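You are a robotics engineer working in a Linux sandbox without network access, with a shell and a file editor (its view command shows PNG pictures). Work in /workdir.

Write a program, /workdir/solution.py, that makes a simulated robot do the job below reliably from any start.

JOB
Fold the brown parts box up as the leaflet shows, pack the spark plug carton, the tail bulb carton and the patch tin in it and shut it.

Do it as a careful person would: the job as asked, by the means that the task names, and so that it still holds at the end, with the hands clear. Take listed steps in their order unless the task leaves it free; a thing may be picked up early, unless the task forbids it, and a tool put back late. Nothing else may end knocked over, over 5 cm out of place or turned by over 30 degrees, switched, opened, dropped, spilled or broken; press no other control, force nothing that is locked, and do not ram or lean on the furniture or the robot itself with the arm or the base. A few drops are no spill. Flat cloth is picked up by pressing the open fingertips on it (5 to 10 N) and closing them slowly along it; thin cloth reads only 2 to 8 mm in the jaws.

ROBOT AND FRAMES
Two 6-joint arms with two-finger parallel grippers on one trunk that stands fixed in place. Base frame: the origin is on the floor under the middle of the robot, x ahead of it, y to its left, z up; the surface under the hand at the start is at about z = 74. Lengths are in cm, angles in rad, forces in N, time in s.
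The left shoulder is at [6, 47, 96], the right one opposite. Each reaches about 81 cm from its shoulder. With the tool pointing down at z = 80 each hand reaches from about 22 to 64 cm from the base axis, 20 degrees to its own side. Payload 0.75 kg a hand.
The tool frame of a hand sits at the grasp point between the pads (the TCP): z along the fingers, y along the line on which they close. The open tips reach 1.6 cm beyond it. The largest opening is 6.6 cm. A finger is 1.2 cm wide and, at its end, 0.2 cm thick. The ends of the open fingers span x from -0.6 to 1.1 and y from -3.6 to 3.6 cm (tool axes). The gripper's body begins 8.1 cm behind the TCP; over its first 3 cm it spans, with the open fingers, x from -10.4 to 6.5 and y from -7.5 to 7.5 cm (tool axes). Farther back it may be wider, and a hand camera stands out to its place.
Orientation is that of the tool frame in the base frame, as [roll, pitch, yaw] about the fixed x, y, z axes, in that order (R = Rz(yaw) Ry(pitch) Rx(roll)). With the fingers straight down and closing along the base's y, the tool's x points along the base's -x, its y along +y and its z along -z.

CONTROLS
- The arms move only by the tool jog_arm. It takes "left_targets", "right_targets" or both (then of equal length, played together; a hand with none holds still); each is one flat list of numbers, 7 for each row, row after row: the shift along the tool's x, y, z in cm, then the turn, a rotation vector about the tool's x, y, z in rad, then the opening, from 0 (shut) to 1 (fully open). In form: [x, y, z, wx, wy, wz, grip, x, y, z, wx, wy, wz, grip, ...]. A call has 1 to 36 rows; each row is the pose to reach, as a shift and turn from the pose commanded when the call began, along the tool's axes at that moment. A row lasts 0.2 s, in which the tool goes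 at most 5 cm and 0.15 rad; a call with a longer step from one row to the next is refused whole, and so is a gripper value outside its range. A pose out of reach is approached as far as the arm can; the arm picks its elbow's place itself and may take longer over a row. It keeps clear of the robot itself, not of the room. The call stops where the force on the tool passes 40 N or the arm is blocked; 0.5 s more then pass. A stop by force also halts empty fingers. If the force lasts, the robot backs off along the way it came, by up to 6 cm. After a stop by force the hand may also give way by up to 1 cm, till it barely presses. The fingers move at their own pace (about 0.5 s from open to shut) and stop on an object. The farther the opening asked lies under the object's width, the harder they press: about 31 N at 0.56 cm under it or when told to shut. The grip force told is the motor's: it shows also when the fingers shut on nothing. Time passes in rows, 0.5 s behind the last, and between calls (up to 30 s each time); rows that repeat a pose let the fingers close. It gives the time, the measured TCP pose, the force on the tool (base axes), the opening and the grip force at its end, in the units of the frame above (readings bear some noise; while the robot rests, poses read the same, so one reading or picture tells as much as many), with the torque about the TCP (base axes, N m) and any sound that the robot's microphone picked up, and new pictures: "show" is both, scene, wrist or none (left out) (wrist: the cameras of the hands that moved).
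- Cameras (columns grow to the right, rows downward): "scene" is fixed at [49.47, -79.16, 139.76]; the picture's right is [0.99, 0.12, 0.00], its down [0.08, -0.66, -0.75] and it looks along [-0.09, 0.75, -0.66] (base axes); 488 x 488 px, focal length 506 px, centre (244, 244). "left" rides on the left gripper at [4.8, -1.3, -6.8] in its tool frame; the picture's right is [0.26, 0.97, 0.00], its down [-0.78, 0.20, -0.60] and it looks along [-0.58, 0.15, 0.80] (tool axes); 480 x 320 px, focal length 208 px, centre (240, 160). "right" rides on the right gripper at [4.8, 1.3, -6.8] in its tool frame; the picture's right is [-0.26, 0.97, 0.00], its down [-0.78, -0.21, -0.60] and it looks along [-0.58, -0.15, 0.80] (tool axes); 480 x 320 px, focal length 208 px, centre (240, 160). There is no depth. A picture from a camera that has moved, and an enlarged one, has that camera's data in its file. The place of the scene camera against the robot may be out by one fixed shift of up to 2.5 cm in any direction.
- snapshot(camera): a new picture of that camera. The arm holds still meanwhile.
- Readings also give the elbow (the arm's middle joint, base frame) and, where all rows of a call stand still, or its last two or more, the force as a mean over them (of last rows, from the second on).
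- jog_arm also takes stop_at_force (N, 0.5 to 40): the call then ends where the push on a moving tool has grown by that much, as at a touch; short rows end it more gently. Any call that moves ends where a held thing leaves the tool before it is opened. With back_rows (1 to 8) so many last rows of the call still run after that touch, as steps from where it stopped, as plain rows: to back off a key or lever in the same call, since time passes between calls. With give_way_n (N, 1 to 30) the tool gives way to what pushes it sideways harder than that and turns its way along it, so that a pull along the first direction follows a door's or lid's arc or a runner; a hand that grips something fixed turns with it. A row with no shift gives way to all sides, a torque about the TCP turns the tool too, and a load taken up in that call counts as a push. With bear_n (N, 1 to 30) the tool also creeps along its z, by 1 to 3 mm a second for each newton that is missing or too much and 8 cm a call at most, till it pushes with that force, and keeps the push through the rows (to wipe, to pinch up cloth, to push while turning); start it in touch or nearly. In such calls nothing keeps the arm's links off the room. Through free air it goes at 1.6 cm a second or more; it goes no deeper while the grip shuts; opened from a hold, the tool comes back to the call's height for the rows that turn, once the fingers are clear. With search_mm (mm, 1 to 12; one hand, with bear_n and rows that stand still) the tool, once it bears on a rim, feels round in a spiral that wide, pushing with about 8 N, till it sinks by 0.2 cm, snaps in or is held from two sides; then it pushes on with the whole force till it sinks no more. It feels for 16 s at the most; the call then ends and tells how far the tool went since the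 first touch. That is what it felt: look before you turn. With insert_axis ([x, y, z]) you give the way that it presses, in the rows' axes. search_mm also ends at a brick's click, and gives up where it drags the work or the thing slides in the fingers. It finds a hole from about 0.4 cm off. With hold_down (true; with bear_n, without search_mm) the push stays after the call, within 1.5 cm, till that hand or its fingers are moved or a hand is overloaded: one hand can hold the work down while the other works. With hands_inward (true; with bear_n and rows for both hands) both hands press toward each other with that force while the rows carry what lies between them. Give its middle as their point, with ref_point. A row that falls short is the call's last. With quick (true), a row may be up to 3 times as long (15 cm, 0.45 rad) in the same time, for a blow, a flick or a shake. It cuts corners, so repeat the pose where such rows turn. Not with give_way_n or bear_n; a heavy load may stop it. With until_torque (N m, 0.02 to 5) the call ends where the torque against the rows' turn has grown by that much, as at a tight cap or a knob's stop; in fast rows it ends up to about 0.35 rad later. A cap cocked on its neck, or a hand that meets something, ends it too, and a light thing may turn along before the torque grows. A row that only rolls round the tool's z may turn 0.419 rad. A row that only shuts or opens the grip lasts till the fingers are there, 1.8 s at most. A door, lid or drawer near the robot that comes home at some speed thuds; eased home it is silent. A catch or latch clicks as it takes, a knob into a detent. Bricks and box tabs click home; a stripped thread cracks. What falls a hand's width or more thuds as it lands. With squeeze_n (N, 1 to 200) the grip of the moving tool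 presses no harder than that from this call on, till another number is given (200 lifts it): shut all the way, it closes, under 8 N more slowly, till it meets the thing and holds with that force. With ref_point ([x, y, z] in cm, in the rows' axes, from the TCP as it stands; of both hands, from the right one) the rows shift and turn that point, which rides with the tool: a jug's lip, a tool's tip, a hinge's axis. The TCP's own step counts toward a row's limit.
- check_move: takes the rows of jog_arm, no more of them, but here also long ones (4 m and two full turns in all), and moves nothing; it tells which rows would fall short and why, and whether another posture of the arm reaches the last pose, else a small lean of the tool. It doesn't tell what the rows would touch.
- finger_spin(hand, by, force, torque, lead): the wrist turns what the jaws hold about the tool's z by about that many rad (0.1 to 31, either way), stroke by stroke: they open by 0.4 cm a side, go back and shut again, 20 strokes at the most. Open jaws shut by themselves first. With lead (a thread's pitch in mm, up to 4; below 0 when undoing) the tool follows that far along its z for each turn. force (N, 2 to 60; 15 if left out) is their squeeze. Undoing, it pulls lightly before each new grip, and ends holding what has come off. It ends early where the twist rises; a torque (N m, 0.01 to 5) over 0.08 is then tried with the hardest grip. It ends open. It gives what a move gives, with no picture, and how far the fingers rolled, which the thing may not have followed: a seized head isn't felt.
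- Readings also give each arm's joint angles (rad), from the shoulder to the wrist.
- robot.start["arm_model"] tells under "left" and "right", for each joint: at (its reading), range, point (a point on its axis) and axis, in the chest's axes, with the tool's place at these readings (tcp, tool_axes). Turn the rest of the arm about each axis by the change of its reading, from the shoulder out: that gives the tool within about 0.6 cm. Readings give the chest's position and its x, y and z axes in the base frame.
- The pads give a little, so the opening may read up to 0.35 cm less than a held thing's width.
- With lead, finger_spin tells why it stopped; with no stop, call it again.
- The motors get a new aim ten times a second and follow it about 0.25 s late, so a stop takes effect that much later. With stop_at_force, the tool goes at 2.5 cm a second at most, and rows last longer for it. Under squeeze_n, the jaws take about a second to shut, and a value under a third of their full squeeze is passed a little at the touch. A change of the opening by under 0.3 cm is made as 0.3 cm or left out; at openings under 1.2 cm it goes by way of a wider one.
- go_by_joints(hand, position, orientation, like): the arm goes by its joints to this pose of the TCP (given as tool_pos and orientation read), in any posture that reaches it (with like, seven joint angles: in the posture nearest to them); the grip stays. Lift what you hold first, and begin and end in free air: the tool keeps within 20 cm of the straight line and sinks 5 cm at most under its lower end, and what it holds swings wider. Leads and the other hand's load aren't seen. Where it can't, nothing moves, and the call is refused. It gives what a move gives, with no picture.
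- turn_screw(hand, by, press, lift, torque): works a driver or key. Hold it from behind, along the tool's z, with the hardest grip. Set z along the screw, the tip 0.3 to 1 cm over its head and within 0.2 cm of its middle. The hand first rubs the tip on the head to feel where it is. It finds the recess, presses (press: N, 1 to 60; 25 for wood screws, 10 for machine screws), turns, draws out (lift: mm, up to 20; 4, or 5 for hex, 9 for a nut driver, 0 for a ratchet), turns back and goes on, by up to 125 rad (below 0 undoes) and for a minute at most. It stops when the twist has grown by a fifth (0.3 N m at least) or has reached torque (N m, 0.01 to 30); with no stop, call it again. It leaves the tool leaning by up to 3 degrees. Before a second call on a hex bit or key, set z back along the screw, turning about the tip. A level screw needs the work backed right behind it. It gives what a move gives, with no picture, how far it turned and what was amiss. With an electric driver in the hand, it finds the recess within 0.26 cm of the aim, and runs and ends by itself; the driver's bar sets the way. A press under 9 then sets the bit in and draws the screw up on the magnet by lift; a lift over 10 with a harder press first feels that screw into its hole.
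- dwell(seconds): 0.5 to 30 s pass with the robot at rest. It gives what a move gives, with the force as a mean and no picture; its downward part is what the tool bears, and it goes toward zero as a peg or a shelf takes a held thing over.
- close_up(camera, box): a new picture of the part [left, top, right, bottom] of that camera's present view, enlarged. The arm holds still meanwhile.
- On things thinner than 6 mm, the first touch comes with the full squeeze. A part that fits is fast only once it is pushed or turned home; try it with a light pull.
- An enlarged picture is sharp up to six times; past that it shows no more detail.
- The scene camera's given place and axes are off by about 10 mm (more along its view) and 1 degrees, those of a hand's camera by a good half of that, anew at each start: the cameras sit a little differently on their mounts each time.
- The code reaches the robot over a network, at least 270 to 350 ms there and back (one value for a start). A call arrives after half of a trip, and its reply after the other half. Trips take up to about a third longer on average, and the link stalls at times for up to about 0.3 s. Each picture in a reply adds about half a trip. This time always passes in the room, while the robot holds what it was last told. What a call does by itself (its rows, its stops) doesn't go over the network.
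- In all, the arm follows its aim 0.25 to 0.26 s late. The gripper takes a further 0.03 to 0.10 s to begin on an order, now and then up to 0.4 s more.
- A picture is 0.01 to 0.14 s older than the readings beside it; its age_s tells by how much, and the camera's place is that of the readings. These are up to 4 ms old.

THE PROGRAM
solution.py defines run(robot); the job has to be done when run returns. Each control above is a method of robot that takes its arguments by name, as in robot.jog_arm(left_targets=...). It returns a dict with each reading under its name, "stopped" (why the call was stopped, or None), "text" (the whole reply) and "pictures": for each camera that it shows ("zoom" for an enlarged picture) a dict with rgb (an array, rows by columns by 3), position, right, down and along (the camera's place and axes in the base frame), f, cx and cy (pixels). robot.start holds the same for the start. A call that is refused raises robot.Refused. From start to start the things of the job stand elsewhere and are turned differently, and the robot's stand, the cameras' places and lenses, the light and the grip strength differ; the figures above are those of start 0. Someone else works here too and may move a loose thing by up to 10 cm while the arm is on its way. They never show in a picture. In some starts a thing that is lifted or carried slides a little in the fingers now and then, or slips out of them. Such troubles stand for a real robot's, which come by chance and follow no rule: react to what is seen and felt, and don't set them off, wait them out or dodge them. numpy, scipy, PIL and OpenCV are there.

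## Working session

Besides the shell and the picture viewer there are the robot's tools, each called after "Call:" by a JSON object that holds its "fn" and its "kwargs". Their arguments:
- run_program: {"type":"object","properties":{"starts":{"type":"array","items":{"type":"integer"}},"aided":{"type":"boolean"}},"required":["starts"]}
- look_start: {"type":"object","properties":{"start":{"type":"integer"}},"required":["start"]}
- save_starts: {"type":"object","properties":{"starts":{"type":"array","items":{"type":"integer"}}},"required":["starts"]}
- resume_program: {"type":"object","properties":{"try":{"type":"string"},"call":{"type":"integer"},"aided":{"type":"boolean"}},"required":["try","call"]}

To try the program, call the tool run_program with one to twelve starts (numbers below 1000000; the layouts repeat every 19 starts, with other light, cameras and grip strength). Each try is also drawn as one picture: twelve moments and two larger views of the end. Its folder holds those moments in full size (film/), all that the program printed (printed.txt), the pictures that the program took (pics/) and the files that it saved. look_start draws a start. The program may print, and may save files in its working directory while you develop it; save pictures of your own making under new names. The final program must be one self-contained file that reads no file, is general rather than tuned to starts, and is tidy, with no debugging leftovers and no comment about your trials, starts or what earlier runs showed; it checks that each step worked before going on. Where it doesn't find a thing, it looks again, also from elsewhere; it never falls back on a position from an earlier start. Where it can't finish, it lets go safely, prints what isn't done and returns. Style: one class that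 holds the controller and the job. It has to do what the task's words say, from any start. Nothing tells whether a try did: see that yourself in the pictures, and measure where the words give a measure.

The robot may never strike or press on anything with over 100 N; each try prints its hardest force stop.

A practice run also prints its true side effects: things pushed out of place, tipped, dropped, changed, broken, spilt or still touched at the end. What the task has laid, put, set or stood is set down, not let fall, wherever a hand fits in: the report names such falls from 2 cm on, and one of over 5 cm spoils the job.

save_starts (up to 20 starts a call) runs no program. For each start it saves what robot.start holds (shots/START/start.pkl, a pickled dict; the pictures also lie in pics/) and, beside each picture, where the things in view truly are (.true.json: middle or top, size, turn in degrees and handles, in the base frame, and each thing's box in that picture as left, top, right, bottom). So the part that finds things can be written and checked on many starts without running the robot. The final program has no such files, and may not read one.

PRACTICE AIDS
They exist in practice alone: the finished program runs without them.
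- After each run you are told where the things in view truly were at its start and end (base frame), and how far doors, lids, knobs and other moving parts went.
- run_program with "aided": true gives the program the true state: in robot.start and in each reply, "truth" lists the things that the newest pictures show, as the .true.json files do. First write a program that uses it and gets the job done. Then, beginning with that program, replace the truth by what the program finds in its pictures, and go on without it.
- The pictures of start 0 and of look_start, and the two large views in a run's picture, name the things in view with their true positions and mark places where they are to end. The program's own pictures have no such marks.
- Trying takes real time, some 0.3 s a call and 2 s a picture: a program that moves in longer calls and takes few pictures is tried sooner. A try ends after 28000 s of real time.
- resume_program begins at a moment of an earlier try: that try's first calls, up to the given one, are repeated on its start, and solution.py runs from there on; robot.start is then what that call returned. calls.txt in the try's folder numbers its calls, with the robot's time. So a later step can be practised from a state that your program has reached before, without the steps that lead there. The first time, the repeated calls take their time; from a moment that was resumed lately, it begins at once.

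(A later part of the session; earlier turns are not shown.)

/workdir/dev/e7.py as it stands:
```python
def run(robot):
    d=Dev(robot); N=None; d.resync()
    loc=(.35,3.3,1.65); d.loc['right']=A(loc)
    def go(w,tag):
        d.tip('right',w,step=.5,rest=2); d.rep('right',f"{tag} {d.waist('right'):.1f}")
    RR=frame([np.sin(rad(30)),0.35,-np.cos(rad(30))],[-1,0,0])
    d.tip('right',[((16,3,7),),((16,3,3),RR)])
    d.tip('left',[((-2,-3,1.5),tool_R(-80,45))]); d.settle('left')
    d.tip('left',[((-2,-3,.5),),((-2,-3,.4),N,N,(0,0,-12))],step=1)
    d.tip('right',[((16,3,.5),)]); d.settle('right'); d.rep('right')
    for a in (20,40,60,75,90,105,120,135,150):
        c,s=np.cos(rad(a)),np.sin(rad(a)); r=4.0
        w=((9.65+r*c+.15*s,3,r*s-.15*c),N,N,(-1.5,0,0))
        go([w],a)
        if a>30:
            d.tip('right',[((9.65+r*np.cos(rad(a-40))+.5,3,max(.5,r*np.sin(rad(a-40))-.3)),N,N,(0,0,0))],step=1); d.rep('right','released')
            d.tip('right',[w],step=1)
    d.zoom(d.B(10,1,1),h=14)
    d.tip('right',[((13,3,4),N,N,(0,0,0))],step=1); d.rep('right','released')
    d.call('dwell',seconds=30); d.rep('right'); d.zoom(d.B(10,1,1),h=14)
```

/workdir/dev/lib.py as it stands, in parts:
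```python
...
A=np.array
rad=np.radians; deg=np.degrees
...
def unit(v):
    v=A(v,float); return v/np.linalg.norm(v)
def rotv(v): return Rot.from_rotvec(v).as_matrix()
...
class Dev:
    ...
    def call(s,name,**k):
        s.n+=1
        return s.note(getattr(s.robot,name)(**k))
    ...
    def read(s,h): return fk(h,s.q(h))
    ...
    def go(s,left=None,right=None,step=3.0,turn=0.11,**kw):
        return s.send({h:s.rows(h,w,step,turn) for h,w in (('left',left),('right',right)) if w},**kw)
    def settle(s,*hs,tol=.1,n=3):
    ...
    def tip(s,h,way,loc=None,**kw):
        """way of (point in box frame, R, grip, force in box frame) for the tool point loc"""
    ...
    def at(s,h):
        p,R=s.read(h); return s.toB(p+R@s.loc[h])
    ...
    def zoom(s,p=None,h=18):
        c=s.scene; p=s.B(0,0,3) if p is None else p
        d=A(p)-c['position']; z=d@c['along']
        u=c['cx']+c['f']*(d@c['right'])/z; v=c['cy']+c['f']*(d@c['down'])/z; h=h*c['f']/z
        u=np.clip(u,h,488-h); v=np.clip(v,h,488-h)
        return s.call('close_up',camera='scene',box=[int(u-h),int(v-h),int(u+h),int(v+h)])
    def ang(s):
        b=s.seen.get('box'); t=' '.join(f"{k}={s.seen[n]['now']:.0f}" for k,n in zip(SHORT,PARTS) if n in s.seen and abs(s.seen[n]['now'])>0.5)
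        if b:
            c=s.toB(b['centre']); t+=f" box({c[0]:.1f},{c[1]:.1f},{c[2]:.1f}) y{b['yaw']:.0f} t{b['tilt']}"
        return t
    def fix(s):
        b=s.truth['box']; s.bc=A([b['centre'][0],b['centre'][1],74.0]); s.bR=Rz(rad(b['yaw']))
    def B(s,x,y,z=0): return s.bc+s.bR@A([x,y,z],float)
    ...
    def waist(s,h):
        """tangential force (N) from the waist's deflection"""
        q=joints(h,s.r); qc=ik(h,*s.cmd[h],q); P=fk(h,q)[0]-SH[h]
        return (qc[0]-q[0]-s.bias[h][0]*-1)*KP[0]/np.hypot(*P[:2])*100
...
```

Call:
{"fn": "resume_program", "kwargs": {"try": "runs/024_start11", "call": 17, "aided": true}}

```text
start 11: the program ran to its end; ended at 131 s after 40 calls; force stops 0; side effects: kit box is still touched; picture: runs/028_start11/film.png
truly, at the start (base frame, cm): brown parts box middle [44.5, 6.3, 74.1], turned 180.0 degrees; spark plug carton middle [37.9, 43.3, 75.2], turned -113.0 degrees; brown parts box inside top [44.5, 6.1, 74.3], turned 180.0 degrees; tail bulb carton middle [64.9, 19.1, 75.3], turned 61.0 degrees; patch tin middle [54.6, -40.4, 75.0], turned -101.0 degrees; brown parts box right lid wing middle [33.2, -13.9, 74.1], turned to 0.0 degrees (shut 90.0, open 0.0); brown parts box right back ear middle [32.2, -3.8, 74.1], turned to 0.0 degrees (shut 90.0, open 0.0); brown parts box lid middle [44.3, -13.6, 74.1], turned to 0.0 degrees (shut 90.0, open 0.0); brown parts box right front ear middle [32.3, 16.6, 74.1], turned to -0.0 degrees (shut 90.0, open 0.0); brown parts box back wall middle [44.4, -3.9, 74.1], turned to -0.0 degrees (shut 90.0, open 0.0); brown parts box inner wall middle [44.6, 22.3, 74.1], turned to -0.0 degrees (shut 90.0, open 0.0); brown parts box lid flap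 middle [44.3, -22.9, 74.1], turned to 0.0 degrees (shut 90.0, open 0.0); brown parts box wall top middle [44.6, 19.4, 74.1], turned to -0.0 degrees (shut 90.0, open 0.0); brown parts box front wall middle [44.5, 16.5, 74.1], turned to -0.0 degrees (shut 90.0, open 0.0); brown parts box right side middle [32.3, 6.4, 74.1], turned to 0.0 degrees (shut 90.0, open 0.0); brown parts box left lid wing middle [55.5, -14.0, 74.1], turned to 0.0 degrees (shut 90.0, open 0.0)
truly, at the end (base frame, cm): brown parts box middle [44.1, 7.0, 74.1], turned -179.0 degrees; spark plug carton middle [37.9, 43.3, 75.2], turned -113.0 degrees; brown parts box inside top [44.1, 6.8, 74.3], turned -179.0 degrees; tail bulb carton middle [64.9, 19.1, 75.3], turned 61.0 degrees; patch tin middle [54.6, -40.4, 75.0], turned -101.0 degrees; brown parts box right side middle [34.2, 6.9, 76.7], turned to 83.7 degrees (shut 90.0, open 0.0); brown parts box right back ear middle [33.8, -3.3, 76.6], turned to -8.4 degrees (shut 90.0, open 0.0); brown parts box front wall middle [44.0, 17.2, 74.2], turned to 0.0 degrees (shut 90.0, open 0.0); brown parts box left side middle [56.3, 7.1, 74.2], turned to 0.0 degrees (shut 90.0, open 0.0); brown parts box wall top middle [44.0, 20.1, 74.2], turned to -0.0 degrees (shut 90.0, open 0.0); brown parts box left front ear middle [56.2, 17.3, 74.2], turned to 0.0 degrees (shut 90.0, open 0.0); brown parts box inner wall middle [43.9, 22.9, 74.2], turned to -0.0 degrees (shut 90.0, open 0.0); brown parts box back wall middle [44.2, -3.3, 74.2], turned to 0.0 degrees (shut 90.0, open 0.0); brown parts box right front ear middle [33.6, 17.1, 76.6], turned to -8.5 degrees (shut 90.0, open 0.0); brown parts box left back ear middle [56.4, -3.1, 74.2], turned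 to 0.0 degrees (shut 90.0, open 0.0); brown parts box right lid wing middle [33.1, -13.4, 74.2], turned to 0.0 degrees (shut 90.0, open 0.0)
truly, parts that move: brown parts box right lid wing turns from 90 (shut) to 0 (open) degrees: 0 at the start, 0 to 0 on the way, 0 at the end; brown parts box right back ear turns from 90 (shut) to 0 (open) degrees: 0 at the start, -22.7 to 0 on the way, -8.4 at the end; brown parts box lid turns from 90 (shut) to 0 (open) degrees: 0 at the start, 0 to 0 on the way, -0 at the end; brown parts box right front ear turns from 90 (shut) to 0 (open) degrees: -0 at the start, -22.7 to -0 on the way, -8.5 at the end; brown parts box back wall turns from 90 (shut) to 0 (open) degrees: -0 at the start, -0 to -0 on the way, 0 at the end; brown parts box inner wall turns from 90 (shut) to 0 (open) degrees: -0 at the start, -0 to -0 on the way, -0 at the end; brown parts box lid flap turns from 90 (shut) to 0 (open) degrees: 0 at the start, 0 to 0 on the way, 0 at the end; brown parts box wall top turns from 90 (shut) to 0 (open) degrees: -0 at the start, -0 to -0 on the way, -0 at the end
11  r [15.84  3.03  0.46] err [-0.15  0.05 -0.04] F [ 0 -3 -2] Rs=20 box(1.5,-0.6,0.1) y180 t0
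12 20 -2.4 r [14.05  2.7   1.28] err [ 0.59 -0.31  0.05] F [5 3 2] Rs=35 box(1.4,-0.6,0.1) y180 t0
13 40 -2.0 r [13.32  2.87  2.04] err [ 0.48 -0.16 -0.43] F [ 2 -2 -4] Rs=47 box(1.4,-0.5,0.1) y180 t0
14 released r [14.14  2.75  0.53] err [-0.02 -0.23  0.02] F [ 1 -1  0] Rs=28 box(1.4,-0.5,0.1) y180 t0
16 60 -1.9 r [12.18  3.05  2.66] err [ 0.39 -0.   -0.73] F [ 3 -2 -6] Rs=60 box(1.3,-0.5,0.1) y-180 t0
17 released r [13.78  3.05  1.12] err [-0.12  0.06  0.05] F [ 0 -1  1] Rs=35 box(1.3,-0.4,0.1) y-179 t0
19 75 -2.0 r [11.34  3.2   3.12] err [ 0.5   0.15 -0.7 ] F [ 4  2 -5] Rs=76 box(1.3,-0.4,0.1) y-179 t0
20 released r [13.29  3.11  1.95] err [-0.12  0.12 -0.03] F [1 0 0] Rs=46 box(1.3,-0.4,0.1) y-179 t0
22 90 -1.9 r [10.26  3.02  3.7 ] err [ 0.45 -0.02 -0.3 ] F [ 6  4 -1] Rs=94 box(1.2,-0.4,0.1) y-179 t0
23 released r [12.62  2.95  2.67] err [-0.09 -0.02 -0.09] F [-2 -2 -2] Rs=56 box(1.2,-0.4,0.1) y-179 t0
25 105 -1.7 r [9.11 2.93 3.77] err [ 0.33 -0.08 -0.14] F [5 3 1] Rs=111 box(1.2,-0.4,0.1) y-179 t0
26 released r [11.75  2.91  3.17] err [-0.09 -0.09 -0.16] F [-1 -4 -2] Rs=70 box(1.2,-0.4,0.1) y-179 t0
28 120 -1.8 r [8.06 2.7  3.66] err [ 0.28 -0.29  0.11] F [5 3 1] Rs=126 box(1.2,-0.4,0.1) y-179 t0
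29 released r [10.82  2.87  3.67] err [-0.02 -0.1   0.03] F [-1 -4 -2] Rs=85 box(1.2,-0.4,0.1) y-179 t0
31 135 -1.9 r [7.29 2.85 3.04] err [ 0.36 -0.17  0.11] F [8 7 5] Rs=138 Rfe=-6 Rbe=-6 box(1.2,-0.4,0.1) y-179 t0
32 released r [9.81 2.88 3.79] err [ 0.02 -0.1   0.1 ] F [ 0 -3 -2] Rs=100 Rfe=-1 Rbe=-1 box(1.2,-0.4,0.1) y-179 t0
34 150 -2.6 r [7.05 2.63 2.52] err [ 0.79 -0.42  0.41] F [11 10 10] Rs=144 Rfe=-20 Rbe=-20 box(1.1,-0.5,0.1) y-179 t0
35 released r [8.58 2.8  3.72] err [-0.18 -0.16  0.27] F [-1 -4  0] Rs=117 Rfe=-7 Rbe=-7 box(1.1,-0.5,0.1) y-179 t0
38 released r [12.73  2.93  3.9 ] err [-0.24 -0.06 -0.09] F [-2 -4 -2] Rs=84 Rfe=-8 Rbe=-8 box(0.9,-0.6,0.1) y-179 t0
39  r [12.85  2.92  4.44] err [-0.13 -0.05  0.44] F [-1 -2 -1] Rs=84 Rfe=-8 Rbe=-8 box(0.9,-0.6,0.1) y-179 t0
```

```bash
cd /workdir; python3 - <<'E'
s=open('dev/e7.py').read()
a=s.index("    for a in (20,40,60")
s=s[:a]+"""    d.fix()
    def P(a,F=-1.5):
        c,s=np.cos(rad(a)),np.sin(rad(a)); r=4.0
        return ((9.65+r*c+.15*s,3,r*s-.15*c),N,N,(F,0,0))
    def bend(a,hold,back):
        d.tip('right',[P(b) for b in range(back,a+1,5)],step=1); x=d.seen['right side']['now']; f=d.waist('right')
        if hold: d.call('dwell',seconds=hold)
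        y=d.seen['right side']['now']; f2=d.waist('right')
        d.tip('right',[P(b,0) for b in range(a,back,-10)]+[((15.5,3,.8),N,N,(0,0,0))],step=1); z=d.seen['right side']['now']
        d.call('dwell',seconds=10)
        print(a,hold,'->',x,y,'F %.2f %.2f'%(f,f2),'rest',z,d.seen['right side']['now'],d.ang())
    for a,h in((55,0),(55,0),(55,30),(85,0),(85,0),(85,30),(85,30),(115,0),(115,0),(115,30),(115,30)): bend(a,h,15)
"""
open('dev/e7.py','w').write(s)
E
cat dev/lib.py dev/e7.py > solution.py
```

```text
(no output)
```

Call:
{"fn": "resume_program", "kwargs": {"try": "runs/024_start11", "call": 17, "aided": true}}

```text
start 11: the program ran to its end; ended at 407 s after 49 calls; force stops 0; side effects: kit box is still touched; picture: runs/029_start11/film.png
truly, at the start (base frame, cm): brown parts box middle [44.5, 6.3, 74.1], turned 180.0 degrees; spark plug carton middle [37.9, 43.3, 75.2], turned -113.0 degrees; brown parts box inside top [44.5, 6.1, 74.3], turned 180.0 degrees; tail bulb carton middle [64.9, 19.1, 75.3], turned 61.0 degrees; patch tin middle [54.6, -40.4, 75.0], turned -101.0 degrees; brown parts box right lid wing middle [33.2, -13.9, 74.1], turned to 0.0 degrees (shut 90.0, open 0.0); brown parts box right back ear middle [32.2, -3.8, 74.1], turned to 0.0 degrees (shut 90.0, open 0.0); brown parts box lid middle [44.3, -13.6, 74.1], turned to 0.0 degrees (shut 90.0, open 0.0); brown parts box right front ear middle [32.3, 16.6, 74.1], turned to -0.0 degrees (shut 90.0, open 0.0); brown parts box back wall middle [44.4, -3.9, 74.1], turned to -0.0 degrees (shut 90.0, open 0.0); brown parts box inner wall middle [44.6, 22.3, 74.1], turned to -0.0 degrees (shut 90.0, open 0.0); brown parts box lid flap middle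 [44.3, -22.9, 74.1], turned to 0.0 degrees (shut 90.0, open 0.0); brown parts box wall top middle [44.6, 19.4, 74.1], turned to -0.0 degrees (shut 90.0, open 0.0); brown parts box front wall middle [44.5, 16.5, 74.1], turned to -0.0 degrees (shut 90.0, open 0.0); brown parts box right side middle [32.3, 6.4, 74.1], turned to 0.0 degrees (shut 90.0, open 0.0); brown parts box left lid wing middle [55.5, -14.0, 74.1], turned to 0.0 degrees (shut 90.0, open 0.0)
truly, at the end (base frame, cm): brown parts box middle [43.8, 7.1, 74.1], turned -180.0 degrees; spark plug carton middle [37.9, 43.3, 75.2], turned -113.0 degrees; brown parts box inside top [43.8, 6.9, 74.3], turned -180.0 degrees; tail bulb carton middle [64.9, 19.1, 75.3], turned 61.0 degrees; patch tin middle [54.6, -40.4, 75.0], turned -101.0 degrees; brown parts box right side middle [33.2, 7.1, 76.5], turned to 67.2 degrees (shut 90.0, open 0.0); brown parts box right back ear middle [33.2, -3.1, 76.5], turned to -0.0 degrees (shut 90.0, open 0.0); brown parts box front wall middle [43.8, 17.3, 74.2], turned to 0.0 degrees (shut 90.0, open 0.0); brown parts box left side middle [56.0, 7.2, 74.2], turned to 0.0 degrees (shut 90.0, open 0.0); brown parts box wall top middle [43.7, 20.2, 74.2], turned to -0.0 degrees (shut 90.0, open 0.0); brown parts box left front ear middle [56.0, 17.4, 74.2], turned to 0.0 degrees (shut 90.0, open 0.0); brown parts box back wall middle [43.8, -3.1, 74.1], turned to 0.0 degrees (shut 90.0, open 0.0); brown parts box inner wall middle [43.7, 23.1, 74.2], turned to -0.0 degrees (shut 90.0, open 0.0); brown parts box right front ear middle [33.1, 17.3, 76.5], turned to 0.0 degrees (shut 90.0, open 0.0); brown parts box left back ear middle [56.0, -3.0, 74.2], turned to 0.0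 degrees (shut 90.0, open 0.0); brown parts box right lid wing middle [32.7, -13.2, 74.2], turned to 0.0 degrees (shut 90.0, open 0.0)
truly, parts that move: brown parts box right lid wing turns from 90 (shut) to 0 (open) degrees: 0 at the start, 0 to 0 on the way, 0 at the end; brown parts box right back ear turns from 90 (shut) to 0 (open) degrees: 0 at the start, 0 to 0 on the way, -0 at the end; brown parts box lid turns from 90 (shut) to 0 (open) degrees: 0 at the start, 0 to 0 on the way, -0 at the end; brown parts box right front ear turns from 90 (shut) to 0 (open) degrees: -0 at the start, -0 to -0 on the way, 0 at the end; brown parts box back wall turns from 90 (shut) to 0 (open) degrees: -0 at the start, -0 to -0 on the way, 0 at the end; brown parts box inner wall turns from 90 (shut) to 0 (open) degrees: -0 at the start, -0 to -0 on the way, -0 at the end; brown parts box lid flap turns from 90 (shut) to 0 (open) degrees: 0 at the start, 0 to 0 on the way, 0 at the end; brown parts box wall top turns from 90 (shut) to 0 (open) degrees: -0 at the start, -0 to -0 on the way, -0 at the end
11  r [16.14  3.05  0.36] err [ 0.12  0.03 -0.15] F [ 0  0 -2] Rs=20 box(1.6,-0.7,0.1) y180 t0
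NOTE right hand out of reach, approached as far as the arm can: row 7 (row 7: the arm would meet the robot's body; short by 0.5 cm and 0.0 rad)
55 0 -> 45.8 45.8 F -1.75 -1.75 rest 22.1 22.1 Rs=22 box(0.0,0.0,0.1) y180 t0
55 0 -> 49.8 49.8 F -1.07 -1.07 rest 24.3 24.3 Rs=24 box(-0.1,-0.0,0.1) y-180 t0
55 30 -> 49.3 62.2 F -1.22 -0.17 rest 34.7 34.7 Rs=35 box(-0.2,0.1,0.1) y-180 t0
85 0 -> 78.6 78.6 F -0.83 -0.83 rest 39.4 39.4 Rs=39 box(-0.2,0.1,0.1) y-180 t0
85 0 -> 81.7 81.7 F -0.53 -0.53 rest 42.4 42.4 Rs=42 box(-0.2,0.1,0.1) y-180 t0
85 30 -> 79.7 84.6 F -0.83 -0.31 rest 48.7 48.7 Rs=49 box(-0.3,-0.0,0.1) y-180 t0
85 30 -> 80.5 83.6 F -0.83 -0.53 rest 48.7 48.7 Rs=49 box(-0.3,-0.0,0.1) y-180 t0
115 0 -> 110.7 110.7 F -0.68 -0.68 rest 56.7 56.7 Rs=57 box(-0.3,-0.0,0.1) y-180 t0
115 0 -> 110.0 110.0 F -0.67 -0.67 rest 59.7 59.7 Rs=60 box(-0.3,-0.0,0.1) y-180 t0
115 30 -> 109.3 112.5 F -0.68 -0.39 rest 66.1 66.1 Rs=66 box(-0.4,-0.0,0.1) y-180 t0
115 30 -> 111.5 114.3 F -0.67 -0.39 rest 67.2 67.2 Rs=67 box(-0.4,-0.0,0.1) y-180 t0
```

```bash
cd /workdir; cat >> dev/lib.py <<'E'
    def pad(s,n,e,tilt,spin=10,lean=0,w=6.6):
        """tool that pushes along n (box frame) with the pad of its rear finger, pointing down and toward e; returns R and the finger's low corner"""
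        n=s.bR@unit(n); e=s.bR@unit(e); U=A([0,0,1.])
        z=e*np.sin(rad(tilt))-U*np.cos(rad(tilt)); up=e*np.cos(rad(tilt))+U*np.sin(rad(tilt))
        L=rotv(np.cross(n,U)*rad(lean)); m=n*np.cos(rad(spin))+up*np.sin(rad(spin)); x=-(up*np.cos(rad(spin))-n*np.sin(rad(spin)))
        R=L@np.stack([x,np.cross(z,x),z],1)
        return R,A([.85,-np.sign(R[:,1]@n)*w/2,1.65])
    def rep2(s,tag=''):
        print(s.n,tag,'L',s.at('left'),'%.1f'%s.waist('left'),'R',s.at('right'),'%.1f'%s.waist('right'),s.ang())
    def two(s,l,r,**k):
        return s.go(left=s.tip('left',l,dry=True) if l else None,right=s.tip('right',r,dry=True) if r else None,**k)
    def save(s,name):
        pickle.dump({k:v for k,v in s.__dict__.items() if k!='robot'},open(name+'.pkl','wb')); print('saved',name,'at call',s.n)
    def load(s,f):
        s.__dict__.update(pickle.load(open(f,'rb')))
E
cat > dev/e8.py <<'E'
def run(robot):
    d=Dev(robot); N=None; Y=-2
    RL,d.loc['left']=d.pad((1,0,0),(0,1,0),35); RR,d.loc['right']=d.pad((-1,0,0),(0,-1,0),25)
    def both(ws,tag='',**k):
        d.two([((-x,Y,z),N,N,(F,0,-P)) for x,z,F,P in ws],[((x,Y,z),N,N,(-F,0,-P)) for x,z,F,P in ws],step=.5,rest=2,**k); d.rep2(tag)
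    d.two([((-15.5,Y,6),RL,1),((-15.5,Y,1.2),)],[((15.5,Y,6),RR,1),((15.5,Y,1.2),)])
    d.settle('left','right'); d.rep2()
    both([(15.4,.2,0,0),(15.4,0,0,3)])
    both([(14.6,0,0,3)])
    both([(14.6,0,6,3)])
    def arc(a,F):
        c,s=np.cos(rad(a)),np.sin(rad(a)); r=4.9
        return (9.65+r*c+.1*s,r*s+.1,F,0)
    for a in range(0,61,10): both([arc(a,6-a/25)],a)
    d.zoom(d.B(0,0,1),h=20)
    both([arc(a,0) for a in (60,45,30,20)]+[(16,1.5,0,0)],'off')
    d.save('sides')
E
cat dev/lib.py dev/e8.py > solution.py
```

```text
(no output)
```

Call:
{"fn": "run_program", "kwargs": {"starts": [11], "aided": true}}

```text
start 11: the program ran to its end; ended at 32 s after 16 calls; force stops 0; side effects: none; picture: runs/030_start11/film.png
truly, at the start (base frame, cm): brown parts box middle [44.5, 6.3, 74.1], turned 180.0 degrees; spark plug carton middle [37.9, 43.3, 75.2], turned -113.0 degrees; brown parts box inside top [44.5, 6.1, 74.3], turned 180.0 degrees; tail bulb carton middle [64.9, 19.1, 75.3], turned 61.0 degrees; patch tin middle [54.6, -40.4, 75.0], turned -101.0 degrees; brown parts box right lid wing middle [33.2, -13.9, 74.1], turned to 0.0 degrees (shut 90.0, open 0.0); brown parts box right back ear middle [32.2, -3.8, 74.1], turned to 0.0 degrees (shut 90.0, open 0.0); brown parts box lid middle [44.3, -13.6, 74.1], turned to 0.0 degrees (shut 90.0, open 0.0); brown parts box right front ear middle [32.3, 16.6, 74.1], turned to -0.0 degrees (shut 90.0, open 0.0); brown parts box back wall middle [44.4, -3.9, 74.1], turned to -0.0 degrees (shut 90.0, open 0.0); brown parts box inner wall middle [44.6, 22.3, 74.1], turned to -0.0 degrees (shut 90.0, open 0.0); brown parts box lid flap middle [44.3, -22.9, 74.1], turned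 to 0.0 degrees (shut 90.0, open 0.0); brown parts box wall top middle [44.6, 19.4, 74.1], turned to -0.0 degrees (shut 90.0, open 0.0); brown parts box front wall middle [44.5, 16.5, 74.1], turned to -0.0 degrees (shut 90.0, open 0.0); brown parts box right side middle [32.3, 6.4, 74.1], turned to 0.0 degrees (shut 90.0, open 0.0); brown parts box left lid wing middle [55.5, -14.0, 74.1], turned to 0.0 degrees (shut 90.0, open 0.0)
truly, at the end (base frame, cm): brown parts box middle [44.2, 6.6, 74.2], turned 179.0 degrees; spark plug carton middle [37.9, 43.3, 75.2], turned -113.0 degrees; brown parts box inside top [44.2, 6.5, 74.3], turned 179.0 degrees; tail bulb carton middle [64.9, 19.1, 75.3], turned 61.0 degrees; patch tin middle [54.6, -40.4, 75.0], turned -101.0 degrees; brown parts box left side middle [56.4, 6.5, 74.2], turned to 1.1 degrees (shut 90.0, open 0.0); brown parts box right side middle [32.0, 6.8, 74.2], turned to 1.0 degrees (shut 90.0, open 0.0); brown parts box right front ear middle [32.1, 17.0, 74.2], turned to 0.0 degrees (shut 90.0, open 0.0); brown parts box left front ear middle [56.5, 16.8, 74.2], turned to -0.1 degrees (shut 90.0, open 0.0); brown parts box left back ear middle [56.3, -3.7, 74.2], turned to -0.0 degrees (shut 90.0, open 0.0); brown parts box right back ear middle [31.9, -3.4, 74.2], turned to -0.1 degrees (shut 90.0, open 0.0); brown parts box front wall middle [44.3, 16.9, 74.2], turned to -0.0 degrees (shut 90.0, open 0.0); brown parts box wall top middle [44.3, 19.8, 74.2], turned to 0.1 degrees (shut 90.0, open 0.0); brown parts box back wall middle [44.1, -3.6, 74.2], turned to -0.2 degrees (shut 90.0, open 0.0); brown parts box inner wall middle [44.4, 22.6, 74.2], turned to 0.1 degrees (shut 90.0, open 0.0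); brown parts box left lid wing middle [55.2, -13.7, 74.2], turned to 0.0 degrees (shut 90.0, open 0.0)
truly, parts that move: brown parts box right lid wing turns from 90 (shut) to 0 (open) degrees: 0 at the start, 0 to 0 on the way, 0 at the end; brown parts box right back ear turns from 90 (shut) to 0 (open) degrees: 0 at the start, -0.1 to 0 on the way, -0.1 at the end; brown parts box lid turns from 90 (shut) to 0 (open) degrees: 0 at the start, 0 to 0 on the way, 0 at the end; brown parts box right front ear turns from 90 (shut) to 0 (open) degrees: -0 at the start, -0 to -0 on the way, 0 at the end; brown parts box back wall turns from 90 (shut) to 0 (open) degrees: -0 at the start, -0.8 to -0 on the way, -0.2 at the end; brown parts box inner wall turns from 90 (shut) to 0 (open) degrees: -0 at the start, -0 to 0.1 on the way, 0.1 at the end; brown parts box lid flap turns from 90 (shut) to 0 (open) degrees: 0 at the start, 0 to 0 on the way, 0 at the end; brown parts box wall top turns from 90 (shut) to 0 (open) degrees: -0 at the start, -0 to 0.1 on the way, 0.1 at the end
4  L [-15.42  -2.11   1.13] -0.2 R [15.45 -1.97  1.14] 0.2  box(0.0,0.0,0.1) y180 t0
5  L [-15.52  -2.3    0.37] -0.5 R [15.42 -1.88 -0.17] 0.1  box(0.0,0.0,0.1) y180 t0
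6  L [-15.09  -2.58   0.37] -0.9 R [15.38 -1.96 -0.12] -0.7  box(0.0,0.0,0.1) y180 t0
7  L [-14.9   -2.63   0.31] -4.6 R [14.51 -2.   -0.11] -5.3  box(0.1,-0.1,0.2) y180 t0
8 0 L [-14.69  -2.73   0.5 ] -4.7 R [14.69 -2.73  0.56] -5.8  box(0.3,-0.5,0.6) y178 t1
9 10 L [-14.57  -2.76   1.21] -4.3 R [14.81 -2.61  0.7 ] -5.4  box(0.4,-0.4,0.9) y179 t1
10 20 L [-14.49  -2.78   2.23] -4.1 R [14.86 -2.57  1.28] -5.3 Rs=1 box(0.5,-0.4,1.7) y179 t3
11 30 L [-14.48  -2.95   2.93] -4.1 R [14.9  -2.48  1.8 ] -5.3 Rs=2 box(0.5,-0.5,2.2) y179 t4
12 40 L [-14.26  -3.09   3.74] -4.1 R [15.05 -2.66  2.47] -5.7 Rs=3 Ls=1 box(0.6,-0.7,2.9) y179 t5
13 50 L [-14.08  -3.42   4.66] -4.6 R [15.19 -3.03  3.38] -6.2 Rs=4 Ls=1 bw=-1 box(0.8,-1.1,3.6) y179 t6
14 60 L [-13.89  -3.91   5.19] -5.0 R [15.48 -3.4   4.03] -6.9 Rs=4 Ls=2 bw=-1 box(1.0,-1.5,4.2) y179 t7
16 off L [-16.11  -2.29   1.76] -0.3 R [16.15 -2.13  1.1 ] -0.1 Rs=1 Ls=1 box(0.3,-0.3,0.2) y179 t0
saved sides at call 16
```

```bash
cd /workdir; ls; ls dev tools; cat dev/lib.py
```

```text
dev
pics
runs
shots
solution.py
start0
tools
dev:
e1.py
e2.py
e3.py
e4.py
e5.py
e6.py
e7.py
e8.py
flat.py
kin.py
lib.py

tools:
fit1.py
fit2.py
fit3.py
fit4.py
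fit5.py
geom.py
mont.py
r1.py
r2.py
rect.py
t1.py
t2.py
t3.py
import numpy as np, pickle, os, sys
from scipy.spatial.transform import Rotation as Rot
np.set_printoptions(precision=2,suppress=True,linewidth=200)
A=np.array
rad=np.radians; deg=np.degrees
SH={'left':A([6,47,96.]),'right':A([6,-47,96.])}
def unit(v):
    v=A(v,float); return v/np.linalg.norm(v)
def rotv(v): return Rot.from_rotvec(v).as_matrix()
def vrot(R): return Rot.from_matrix(R).as_rotvec()
ELB=A([5.95,0,30.]); FORE=30.; HAND=19.97
QLO=A([-3.05,-1.81,0.035,-3.05,-1.83,-3.05]); QHI=A([3.05,1.22,3.1,3.05,2.2,3.05])
def Ry(a):
    c,s=np.cos(a),np.sin(a); return A([[c,0,s],[0,1,0],[-s,0,c]])
def Rz(a):
    c,s=np.cos(a),np.sin(a); return A([[c,-s,0],[s,c,0],[0,0,1.]])
def joints(h,r):
    q=A(r[h+'_joint angles'])[[0,1,3,4,5,6]]
    return q*([-1,1,1,-1,1,-1] if h=='left' else 1)
def fk(h,q,jac=False):
    R0=Rz(q[0]); S=SH[h]; R1=R0@Ry(q[1]); E=S+R1@ELB
    R2=R1@Ry(q[2]); W=E+R2[:,2]*FORE
    R3=R2@Rz(q[3]); R4=R3@Ry(q[4]); R=R4@Rz(q[5]); P=W+R[:,2]*HAND
    if not jac: return P,R
    ax=A([[0,0,1.],R0[:,1],R0[:,1],R2[:,2],R3[:,1],R[:,2]]); pt=A([S,S,E,W,W,W])
    return P,R,np.vstack([np.cross(ax,P-pt).T,ax.T])
def ik(h,P,R,near=None):
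    W=P-R[:,2]*HAND-SH[h]; q0=np.arctan2(W[1],W[0]); r=np.hypot(W[0],W[1]); d=np.hypot(r,W[2]); U=np.linalg.norm(ELB); off=np.arctan2(ELB[0],ELB[2])
    c=(d*d-U*U-FORE*FORE)/(2*U*FORE)
    if abs(c)>1: return None
    b=np.arccos(c); q1=np.arctan2(r,W[2])-np.arctan2(FORE*np.sin(b),U+FORE*np.cos(b))-off; q2=b+off
    M=(Rz(q0)@Ry(q1+q2)).T@R
    q4=np.arccos(np.clip(M[2,2],-1,1)); q3=np.arctan2(M[1,2],M[0,2]); q5=np.arctan2(M[2,1],-M[2,0])
    w=lambda a:(a+np.pi)%(2*np.pi)-np.pi
    c=[A([q0,q1,q2,q3,q4,q5]),A([q0,q1,q2,w(q3+np.pi),-q4,w(q5+np.pi)])]
    if near is None: return c[0]
    return min(c,key=lambda q:np.abs(q-near).sum())
def tool_R(az,tilt,spin=0):
    """tool leaning by tilt (deg) toward azimuth az; spin 0: bracket on top, fingers close across"""
    return Rz(rad(az))@Ry(-rad(tilt))@np.diag([-1.,1,-1])@Rz(rad(spin))
def frame(z,y):
    z=unit(z); y=A(y,float); y=unit(y-z*(y@z)); return np.stack([np.cross(y,z),y,z],1)
KP=A([43,265,227,78,37,10.4]); TIP=A([.35,0,1.65])
def weight(h,q):
    R0=Rz(q[0]); R1=R0@Ry(q[1]); R2=R1@Ry(q[2]); R3=R2@Rz(q[3]); E=R1@ELB; W=E+R2[:,2]*30; G=W+(R3@Ry(q[4]))[:,2]*8
    out=lambda p:p@R0[:,0]
    return 0.0981*A([0,.48*out(E)+.85*out(E+R2[:,2]*15)+.95*out(G),.85*out(R2[:,2]*15)+.95*out(G-E),-.95*np.cross(R2[:,2],G-W)[2],-.95*np.cross(R3[:,1],G-W)[2],0])
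def sag(g): return g*A([0,2.0,2.6,5,3,0])/1000
def fric(g): return (A([1.2,2,5.5,2.5,2.5,2.5])+A([0,1.25,0,0,0,0])*np.abs(g))/1000
PARTS=['right side','left side','right front ear','left front ear','right back ear','left back ear','front wall','wall top','inner wall','back wall','lid','right lid wing','left lid wing','lid flap']
SHORT=['Rs','Ls','Rfe','Lfe','Rbe','Lbe','fw','top','in','bw','lid','Rw','Lw','flap']
OFFS={11:{'left':[1.97,-.22,-.39,-4.64,1.66,3.61],'right':[-1.4,.86,-1.45,1.56,2.98,-3.36]},9:{'left':[.32,.52,-.9,-.02,1.63,3.38],'right':[-.37,-1.06,1.99,2.85,-3.67,-.78]}}
class Dev:
    full=1
    def __init__(s,robot,start=11):
        s.robot=robot; s.r=robot.start; s.n=0; s.scene=robot.start['pictures'].get('scene') or pickle.load(open(f'/workdir/shots/{start}/start.pkl','rb'))['pictures']['scene']
        s.off={h:rad(OFFS[start][h]) for h in SH}
        s.cmd={h:(A(s.r[h+'_tool_pos'])+[0,0,.8],np.diag([-1.,1,-1])) for h in SH}; s.grip={h:1.0 for h in SH}
        s.aim={h:s.read(h) for h in SH}; s.dirn={h:np.zeros(6) for h in SH}; s.bias={h:np.zeros(6) for h in SH}
        s.F={h:np.zeros(3) for h in SH}; s.qlast={h:s.q(h) for h in SH}; s.loc={h:TIP for h in SH}; s.truth={}; s.note(s.r); s.fix()
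    def note(s,r):
        if 'left_tool_pos' in r: s.r=r
        s.seen={}
        for x in r.get('truth') or []: s.seen[x['name'].replace('brown parts ','').replace('box ','')]=x
        s.truth.update(s.seen)
        if r.get('stopped'): print('STOPPED',r['stopped'])
        for l in r['text'].split('\n'):
            if 'sound' in l or 'click' in l or 'heard' in l or 'short' in l: print('NOTE',l)
        return r
    def call(s,name,**k):
        s.n+=1
        return s.note(getattr(s.robot,name)(**k))
    def q(s,h):
        q=joints(h,s.r); q1=ik(h,A(s.r[h+'_tool_pos']),Rot.from_euler('xyz',s.r[h+'_orientation']).as_matrix(),q)
        return q+s.off[h]
    def read(s,h): return fk(h,s.q(h))
    def command(s,h,q,f):
        P,R,J=fk(h,q,True); g=weight(h,q)
        Jt=J[:3]+np.cross(J[3:].T,R@s.loc[h]).T
        dq=Jt.T@(f*[s.full,s.full,1])/100/KP; dq[0]=Jt[:,0]@f/100/KP[0]
        q1=q+dq
        s.dirn[h]=np.clip(s.dirn[h]+(q1-s.qlast[h])/0.002,-1,1); s.qlast[h]=q1
        return fk(h,q1-s.off[h]+s.dirn[h]*fric(g)-sag(g)-s.bias[h])
    def rows(s,h,way,step,turn):
        p,R=s.aim[h]; g=s.grip[h]; F=s.F[h]; out=[]; q=s.q(h); qq=ik(h,p,R,q); q=q if qq is None else qq
        for w in way:
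            w=tuple(w)+(None,)*4
            p1=A(w[0],float) if w[0] is not None else p; R1=w[1] if w[1] is not None else R; g1=w[2] if w[2] is not None else g
            F1=A(w[3],float) if w[3] is not None else F
            v=vrot(R.T@R1); n=max(1,int(np.ceil(max(np.linalg.norm(p1-p)/min(step,2.5),np.linalg.norm(v)/turn,np.linalg.norm(F1-F)/2))))
            for i in range(1,n+1):
                pp,RR=p+(p1-p)*i/n,R@rotv(v*i/n); q1=ik(h,pp,RR,q)
                if q1 is None or (q1<QLO).any() or (q1>QHI).any(): print('UNREACH',h,pp,q1)
                else: q=q1; pp,RR=s.command(h,q,F+(F1-F)*i/n)
                out.append((pp,RR,g1))
            p,R,g,F=p1,R1,g1,F1
        s.aim[h]=(p,R); s.F[h]=F
        return out
    def send(s,rows,rest=1,show='none',**kw):
        n=max(map(len,rows.values()))+rest
        for h in rows: rows[h]+=[rows[h][-1]]*(n-len(rows[h]))
        for k in range(0,n,36):
            a={}
            for h in rows:
                p,R=s.cmd[h]; f=[]
                for p1,R1,g in rows[h][k:k+36]: f+=list(R.T@(p1-p))+list(vrot(R.T@R1))+[g]
                a[h+'_targets']=[float(x) for x in f]; s.cmd[h]=(p1,R1); s.grip[h]=g
            s.call('jog_arm',show=show if k+36>=n else 'none',**a,**kw)
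            if s.r['stopped']:
                for h in rows: s.cmd[h]=fk(h,joints(h,s.r))
                break
        return s.r
    def go(s,left=None,right=None,step=3.0,turn=0.11,**kw):
        return s.send({h:s.rows(h,w,step,turn) for h,w in (('left',left),('right',right)) if w},**kw)
    def settle(s,*hs,tol=.1,n=3):
        for k in range(n):
            rows={}
            for h in hs:
                qm=s.q(h); q=ik(h,*s.aim[h],qm); e=q-qm
                if np.linalg.norm(s.read(h)[0]-s.aim[h][0])<tol: continue
                big=np.abs(e)>.0012; flip=big&(np.sign(e)*s.dirn[h]<0)
                s.bias[h]-=e*big*np.where(flip,.5,.9); s.dirn[h]=np.where(big,np.sign(e),s.dirn[h]); s.qlast[h]=q
                rows[h]=[(*s.command(h,q,np.zeros(3)),s.grip[h])]
            if not rows: break
            s.send(rows,rest=2)
    def tip(s,h,way,loc=None,**kw):
        """way of (point in box frame, R, grip, force in box frame) for the tool point loc"""
        if loc is not None: s.loc[h]=A(loc,float)
        R=s.aim[h][1]; out=[]
        for w in way:
            w=tuple(w)+(None,)*3
            R=w[1] if w[1] is not None else R
            out.append((s.B(*w[0])-R@s.loc[h],R,w[2],s.bR@A(w[3],float) if w[3] is not None else None))
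        if kw.pop('dry',False): return out
        return s.go(**{h:out},**kw)
    def at(s,h):
        p,R=s.read(h); return s.toB(p+R@s.loc[h])
    def rep(s,h,tag=''):
        p,R=s.read(h); pc,Rc=s.aim[h]
        print(s.n,tag,h[0],s.at(h),'err',s.bR.T@(p-pc),'F',(s.bR.T@A(s.r.get(h+'_mean force',s.r[h+'_force']))).round(0).astype(int),s.ang())
    def zoom(s,p=None,h=18):
        c=s.scene; p=s.B(0,0,3) if p is None else p
        d=A(p)-c['position']; z=d@c['along']
        u=c['cx']+c['f']*(d@c['right'])/z; v=c['cy']+c['f']*(d@c['down'])/z; h=h*c['f']/z
        u=np.clip(u,h,488-h); v=np.clip(v,h,488-h)
        return s.call('close_up',camera='scene',box=[int(u-h),int(v-h),int(u+h),int(v+h)])
    def ang(s):
        b=s.seen.get('box'); t=' '.join(f"{k}={s.seen[n]['now']:.0f}" for k,n in zip(SHORT,PARTS) if n in s.seen and abs(s.seen[n]['now'])>0.5)
        if b:
            c=s.toB(b['centre']); t+=f" box({c[0]:.1f},{c[1]:.1f},{c[2]:.1f}) y{b['yaw']:.0f} t{b['tilt']}"
        return t
    def fix(s):
        b=s.truth['box']; s.bc=A([b['centre'][0],b['centre'][1],74.0]); s.bR=Rz(rad(b['yaw']))
    def B(s,x,y,z=0): return s.bc+s.bR@A([x,y,z],float)
    def toB(s,p): return s.bR.T@(A(p)-s.bc)
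    def jog(s,h,dqs,grip=None,**kw):
        """raw joint steps added to the command"""
        q=ik(h,*s.cmd[h],s.q(h)); rows=[]
        if grip is not None: s.grip[h]=grip
        for dq in dqs: q=q+A(dq)/1000; rows.append((*fk(h,q),s.grip[h]))
        return s.send({h:rows},**kw)
    def waist(s,h):
        """tangential force (N) from the waist's deflection"""
        q=joints(h,s.r); qc=ik(h,*s.cmd[h],q); P=fk(h,q)[0]-SH[h]
        return (qc[0]-q[0]-s.bias[h][0]*-1)*KP[0]/np.hypot(*P[:2])*100
    def resync(s,up=4):
        """after a resume: lift both hands and tie the commanded pose to the readings"""
        a={}
        for h in SH:
            R=Rot.from_euler('xyz',s.r[h+'_orientation']).as_matrix(); s.grip[h]=round(min(1,max(0,s.r[h+'_width']/6.59)),2)
            a[h+'_targets']=[float(x) for k in(1,2,3,3) for x in [*(R.T@A([0,0,up*k/3])),0,0,0,s.grip[h]]]
        s.call('jog_arm',**a)
        for h in SH:
            q=joints(h,s.r); g=weight(h,q); s.dirn[h]=A([0,-1,0,0,0,0.])
            s.cmd[h]=fk(h,q-sag(g)+s.dirn[h]*fric(g)); s.aim[h]=s.read(h); s.qlast[h]=s.q(h); s.F[h]=np.zeros(3)
    def pad(s,n,e,tilt,spin=10,lean=0,w=6.6):
        """tool that pushes along n (box frame) with the pad of its rear finger, pointing down and toward e; returns R and the finger's low corner"""
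        n=s.bR@unit(n); e=s.bR@unit(e); U=A([0,0,1.])
        z=e*np.sin(rad(tilt))-U*np.cos(rad(tilt)); up=e*np.cos(rad(tilt))+U*np.sin(rad(tilt))
        L=rotv(np.cross(n,U)*rad(lean)); m=n*np.cos(rad(spin))+up*np.sin(rad(spin)); x=-(up*np.cos(rad(spin))-n*np.sin(rad(spin)))
        R=L@np.stack([x,np.cross(z,x),z],1)
        return R,A([.85,-np.sign(R[:,1]@n)*w/2,1.65])
    def rep2(s,tag=''):
        print(s.n,tag,'L',s.at('left'),'%.1f'%s.waist('left'),'R',s.at('right'),'%.1f'%s.waist('right'),s.ang())
    def two(s,l,r,**k):
        return s.go(left=s.tip('left',l,dry=True) if l else None,right=s.tip('right',r,dry=True) if r else None,**k)
    def save(s,name):
        pickle.dump({k:v for k,v in s.__dict__.items() if k!='robot'},open(name+'.pkl','wb')); print('saved',name,'at call',s.n)
    def load(s,f):
        s.__dict__.update(pickle.load(open(f,'rb')))
```

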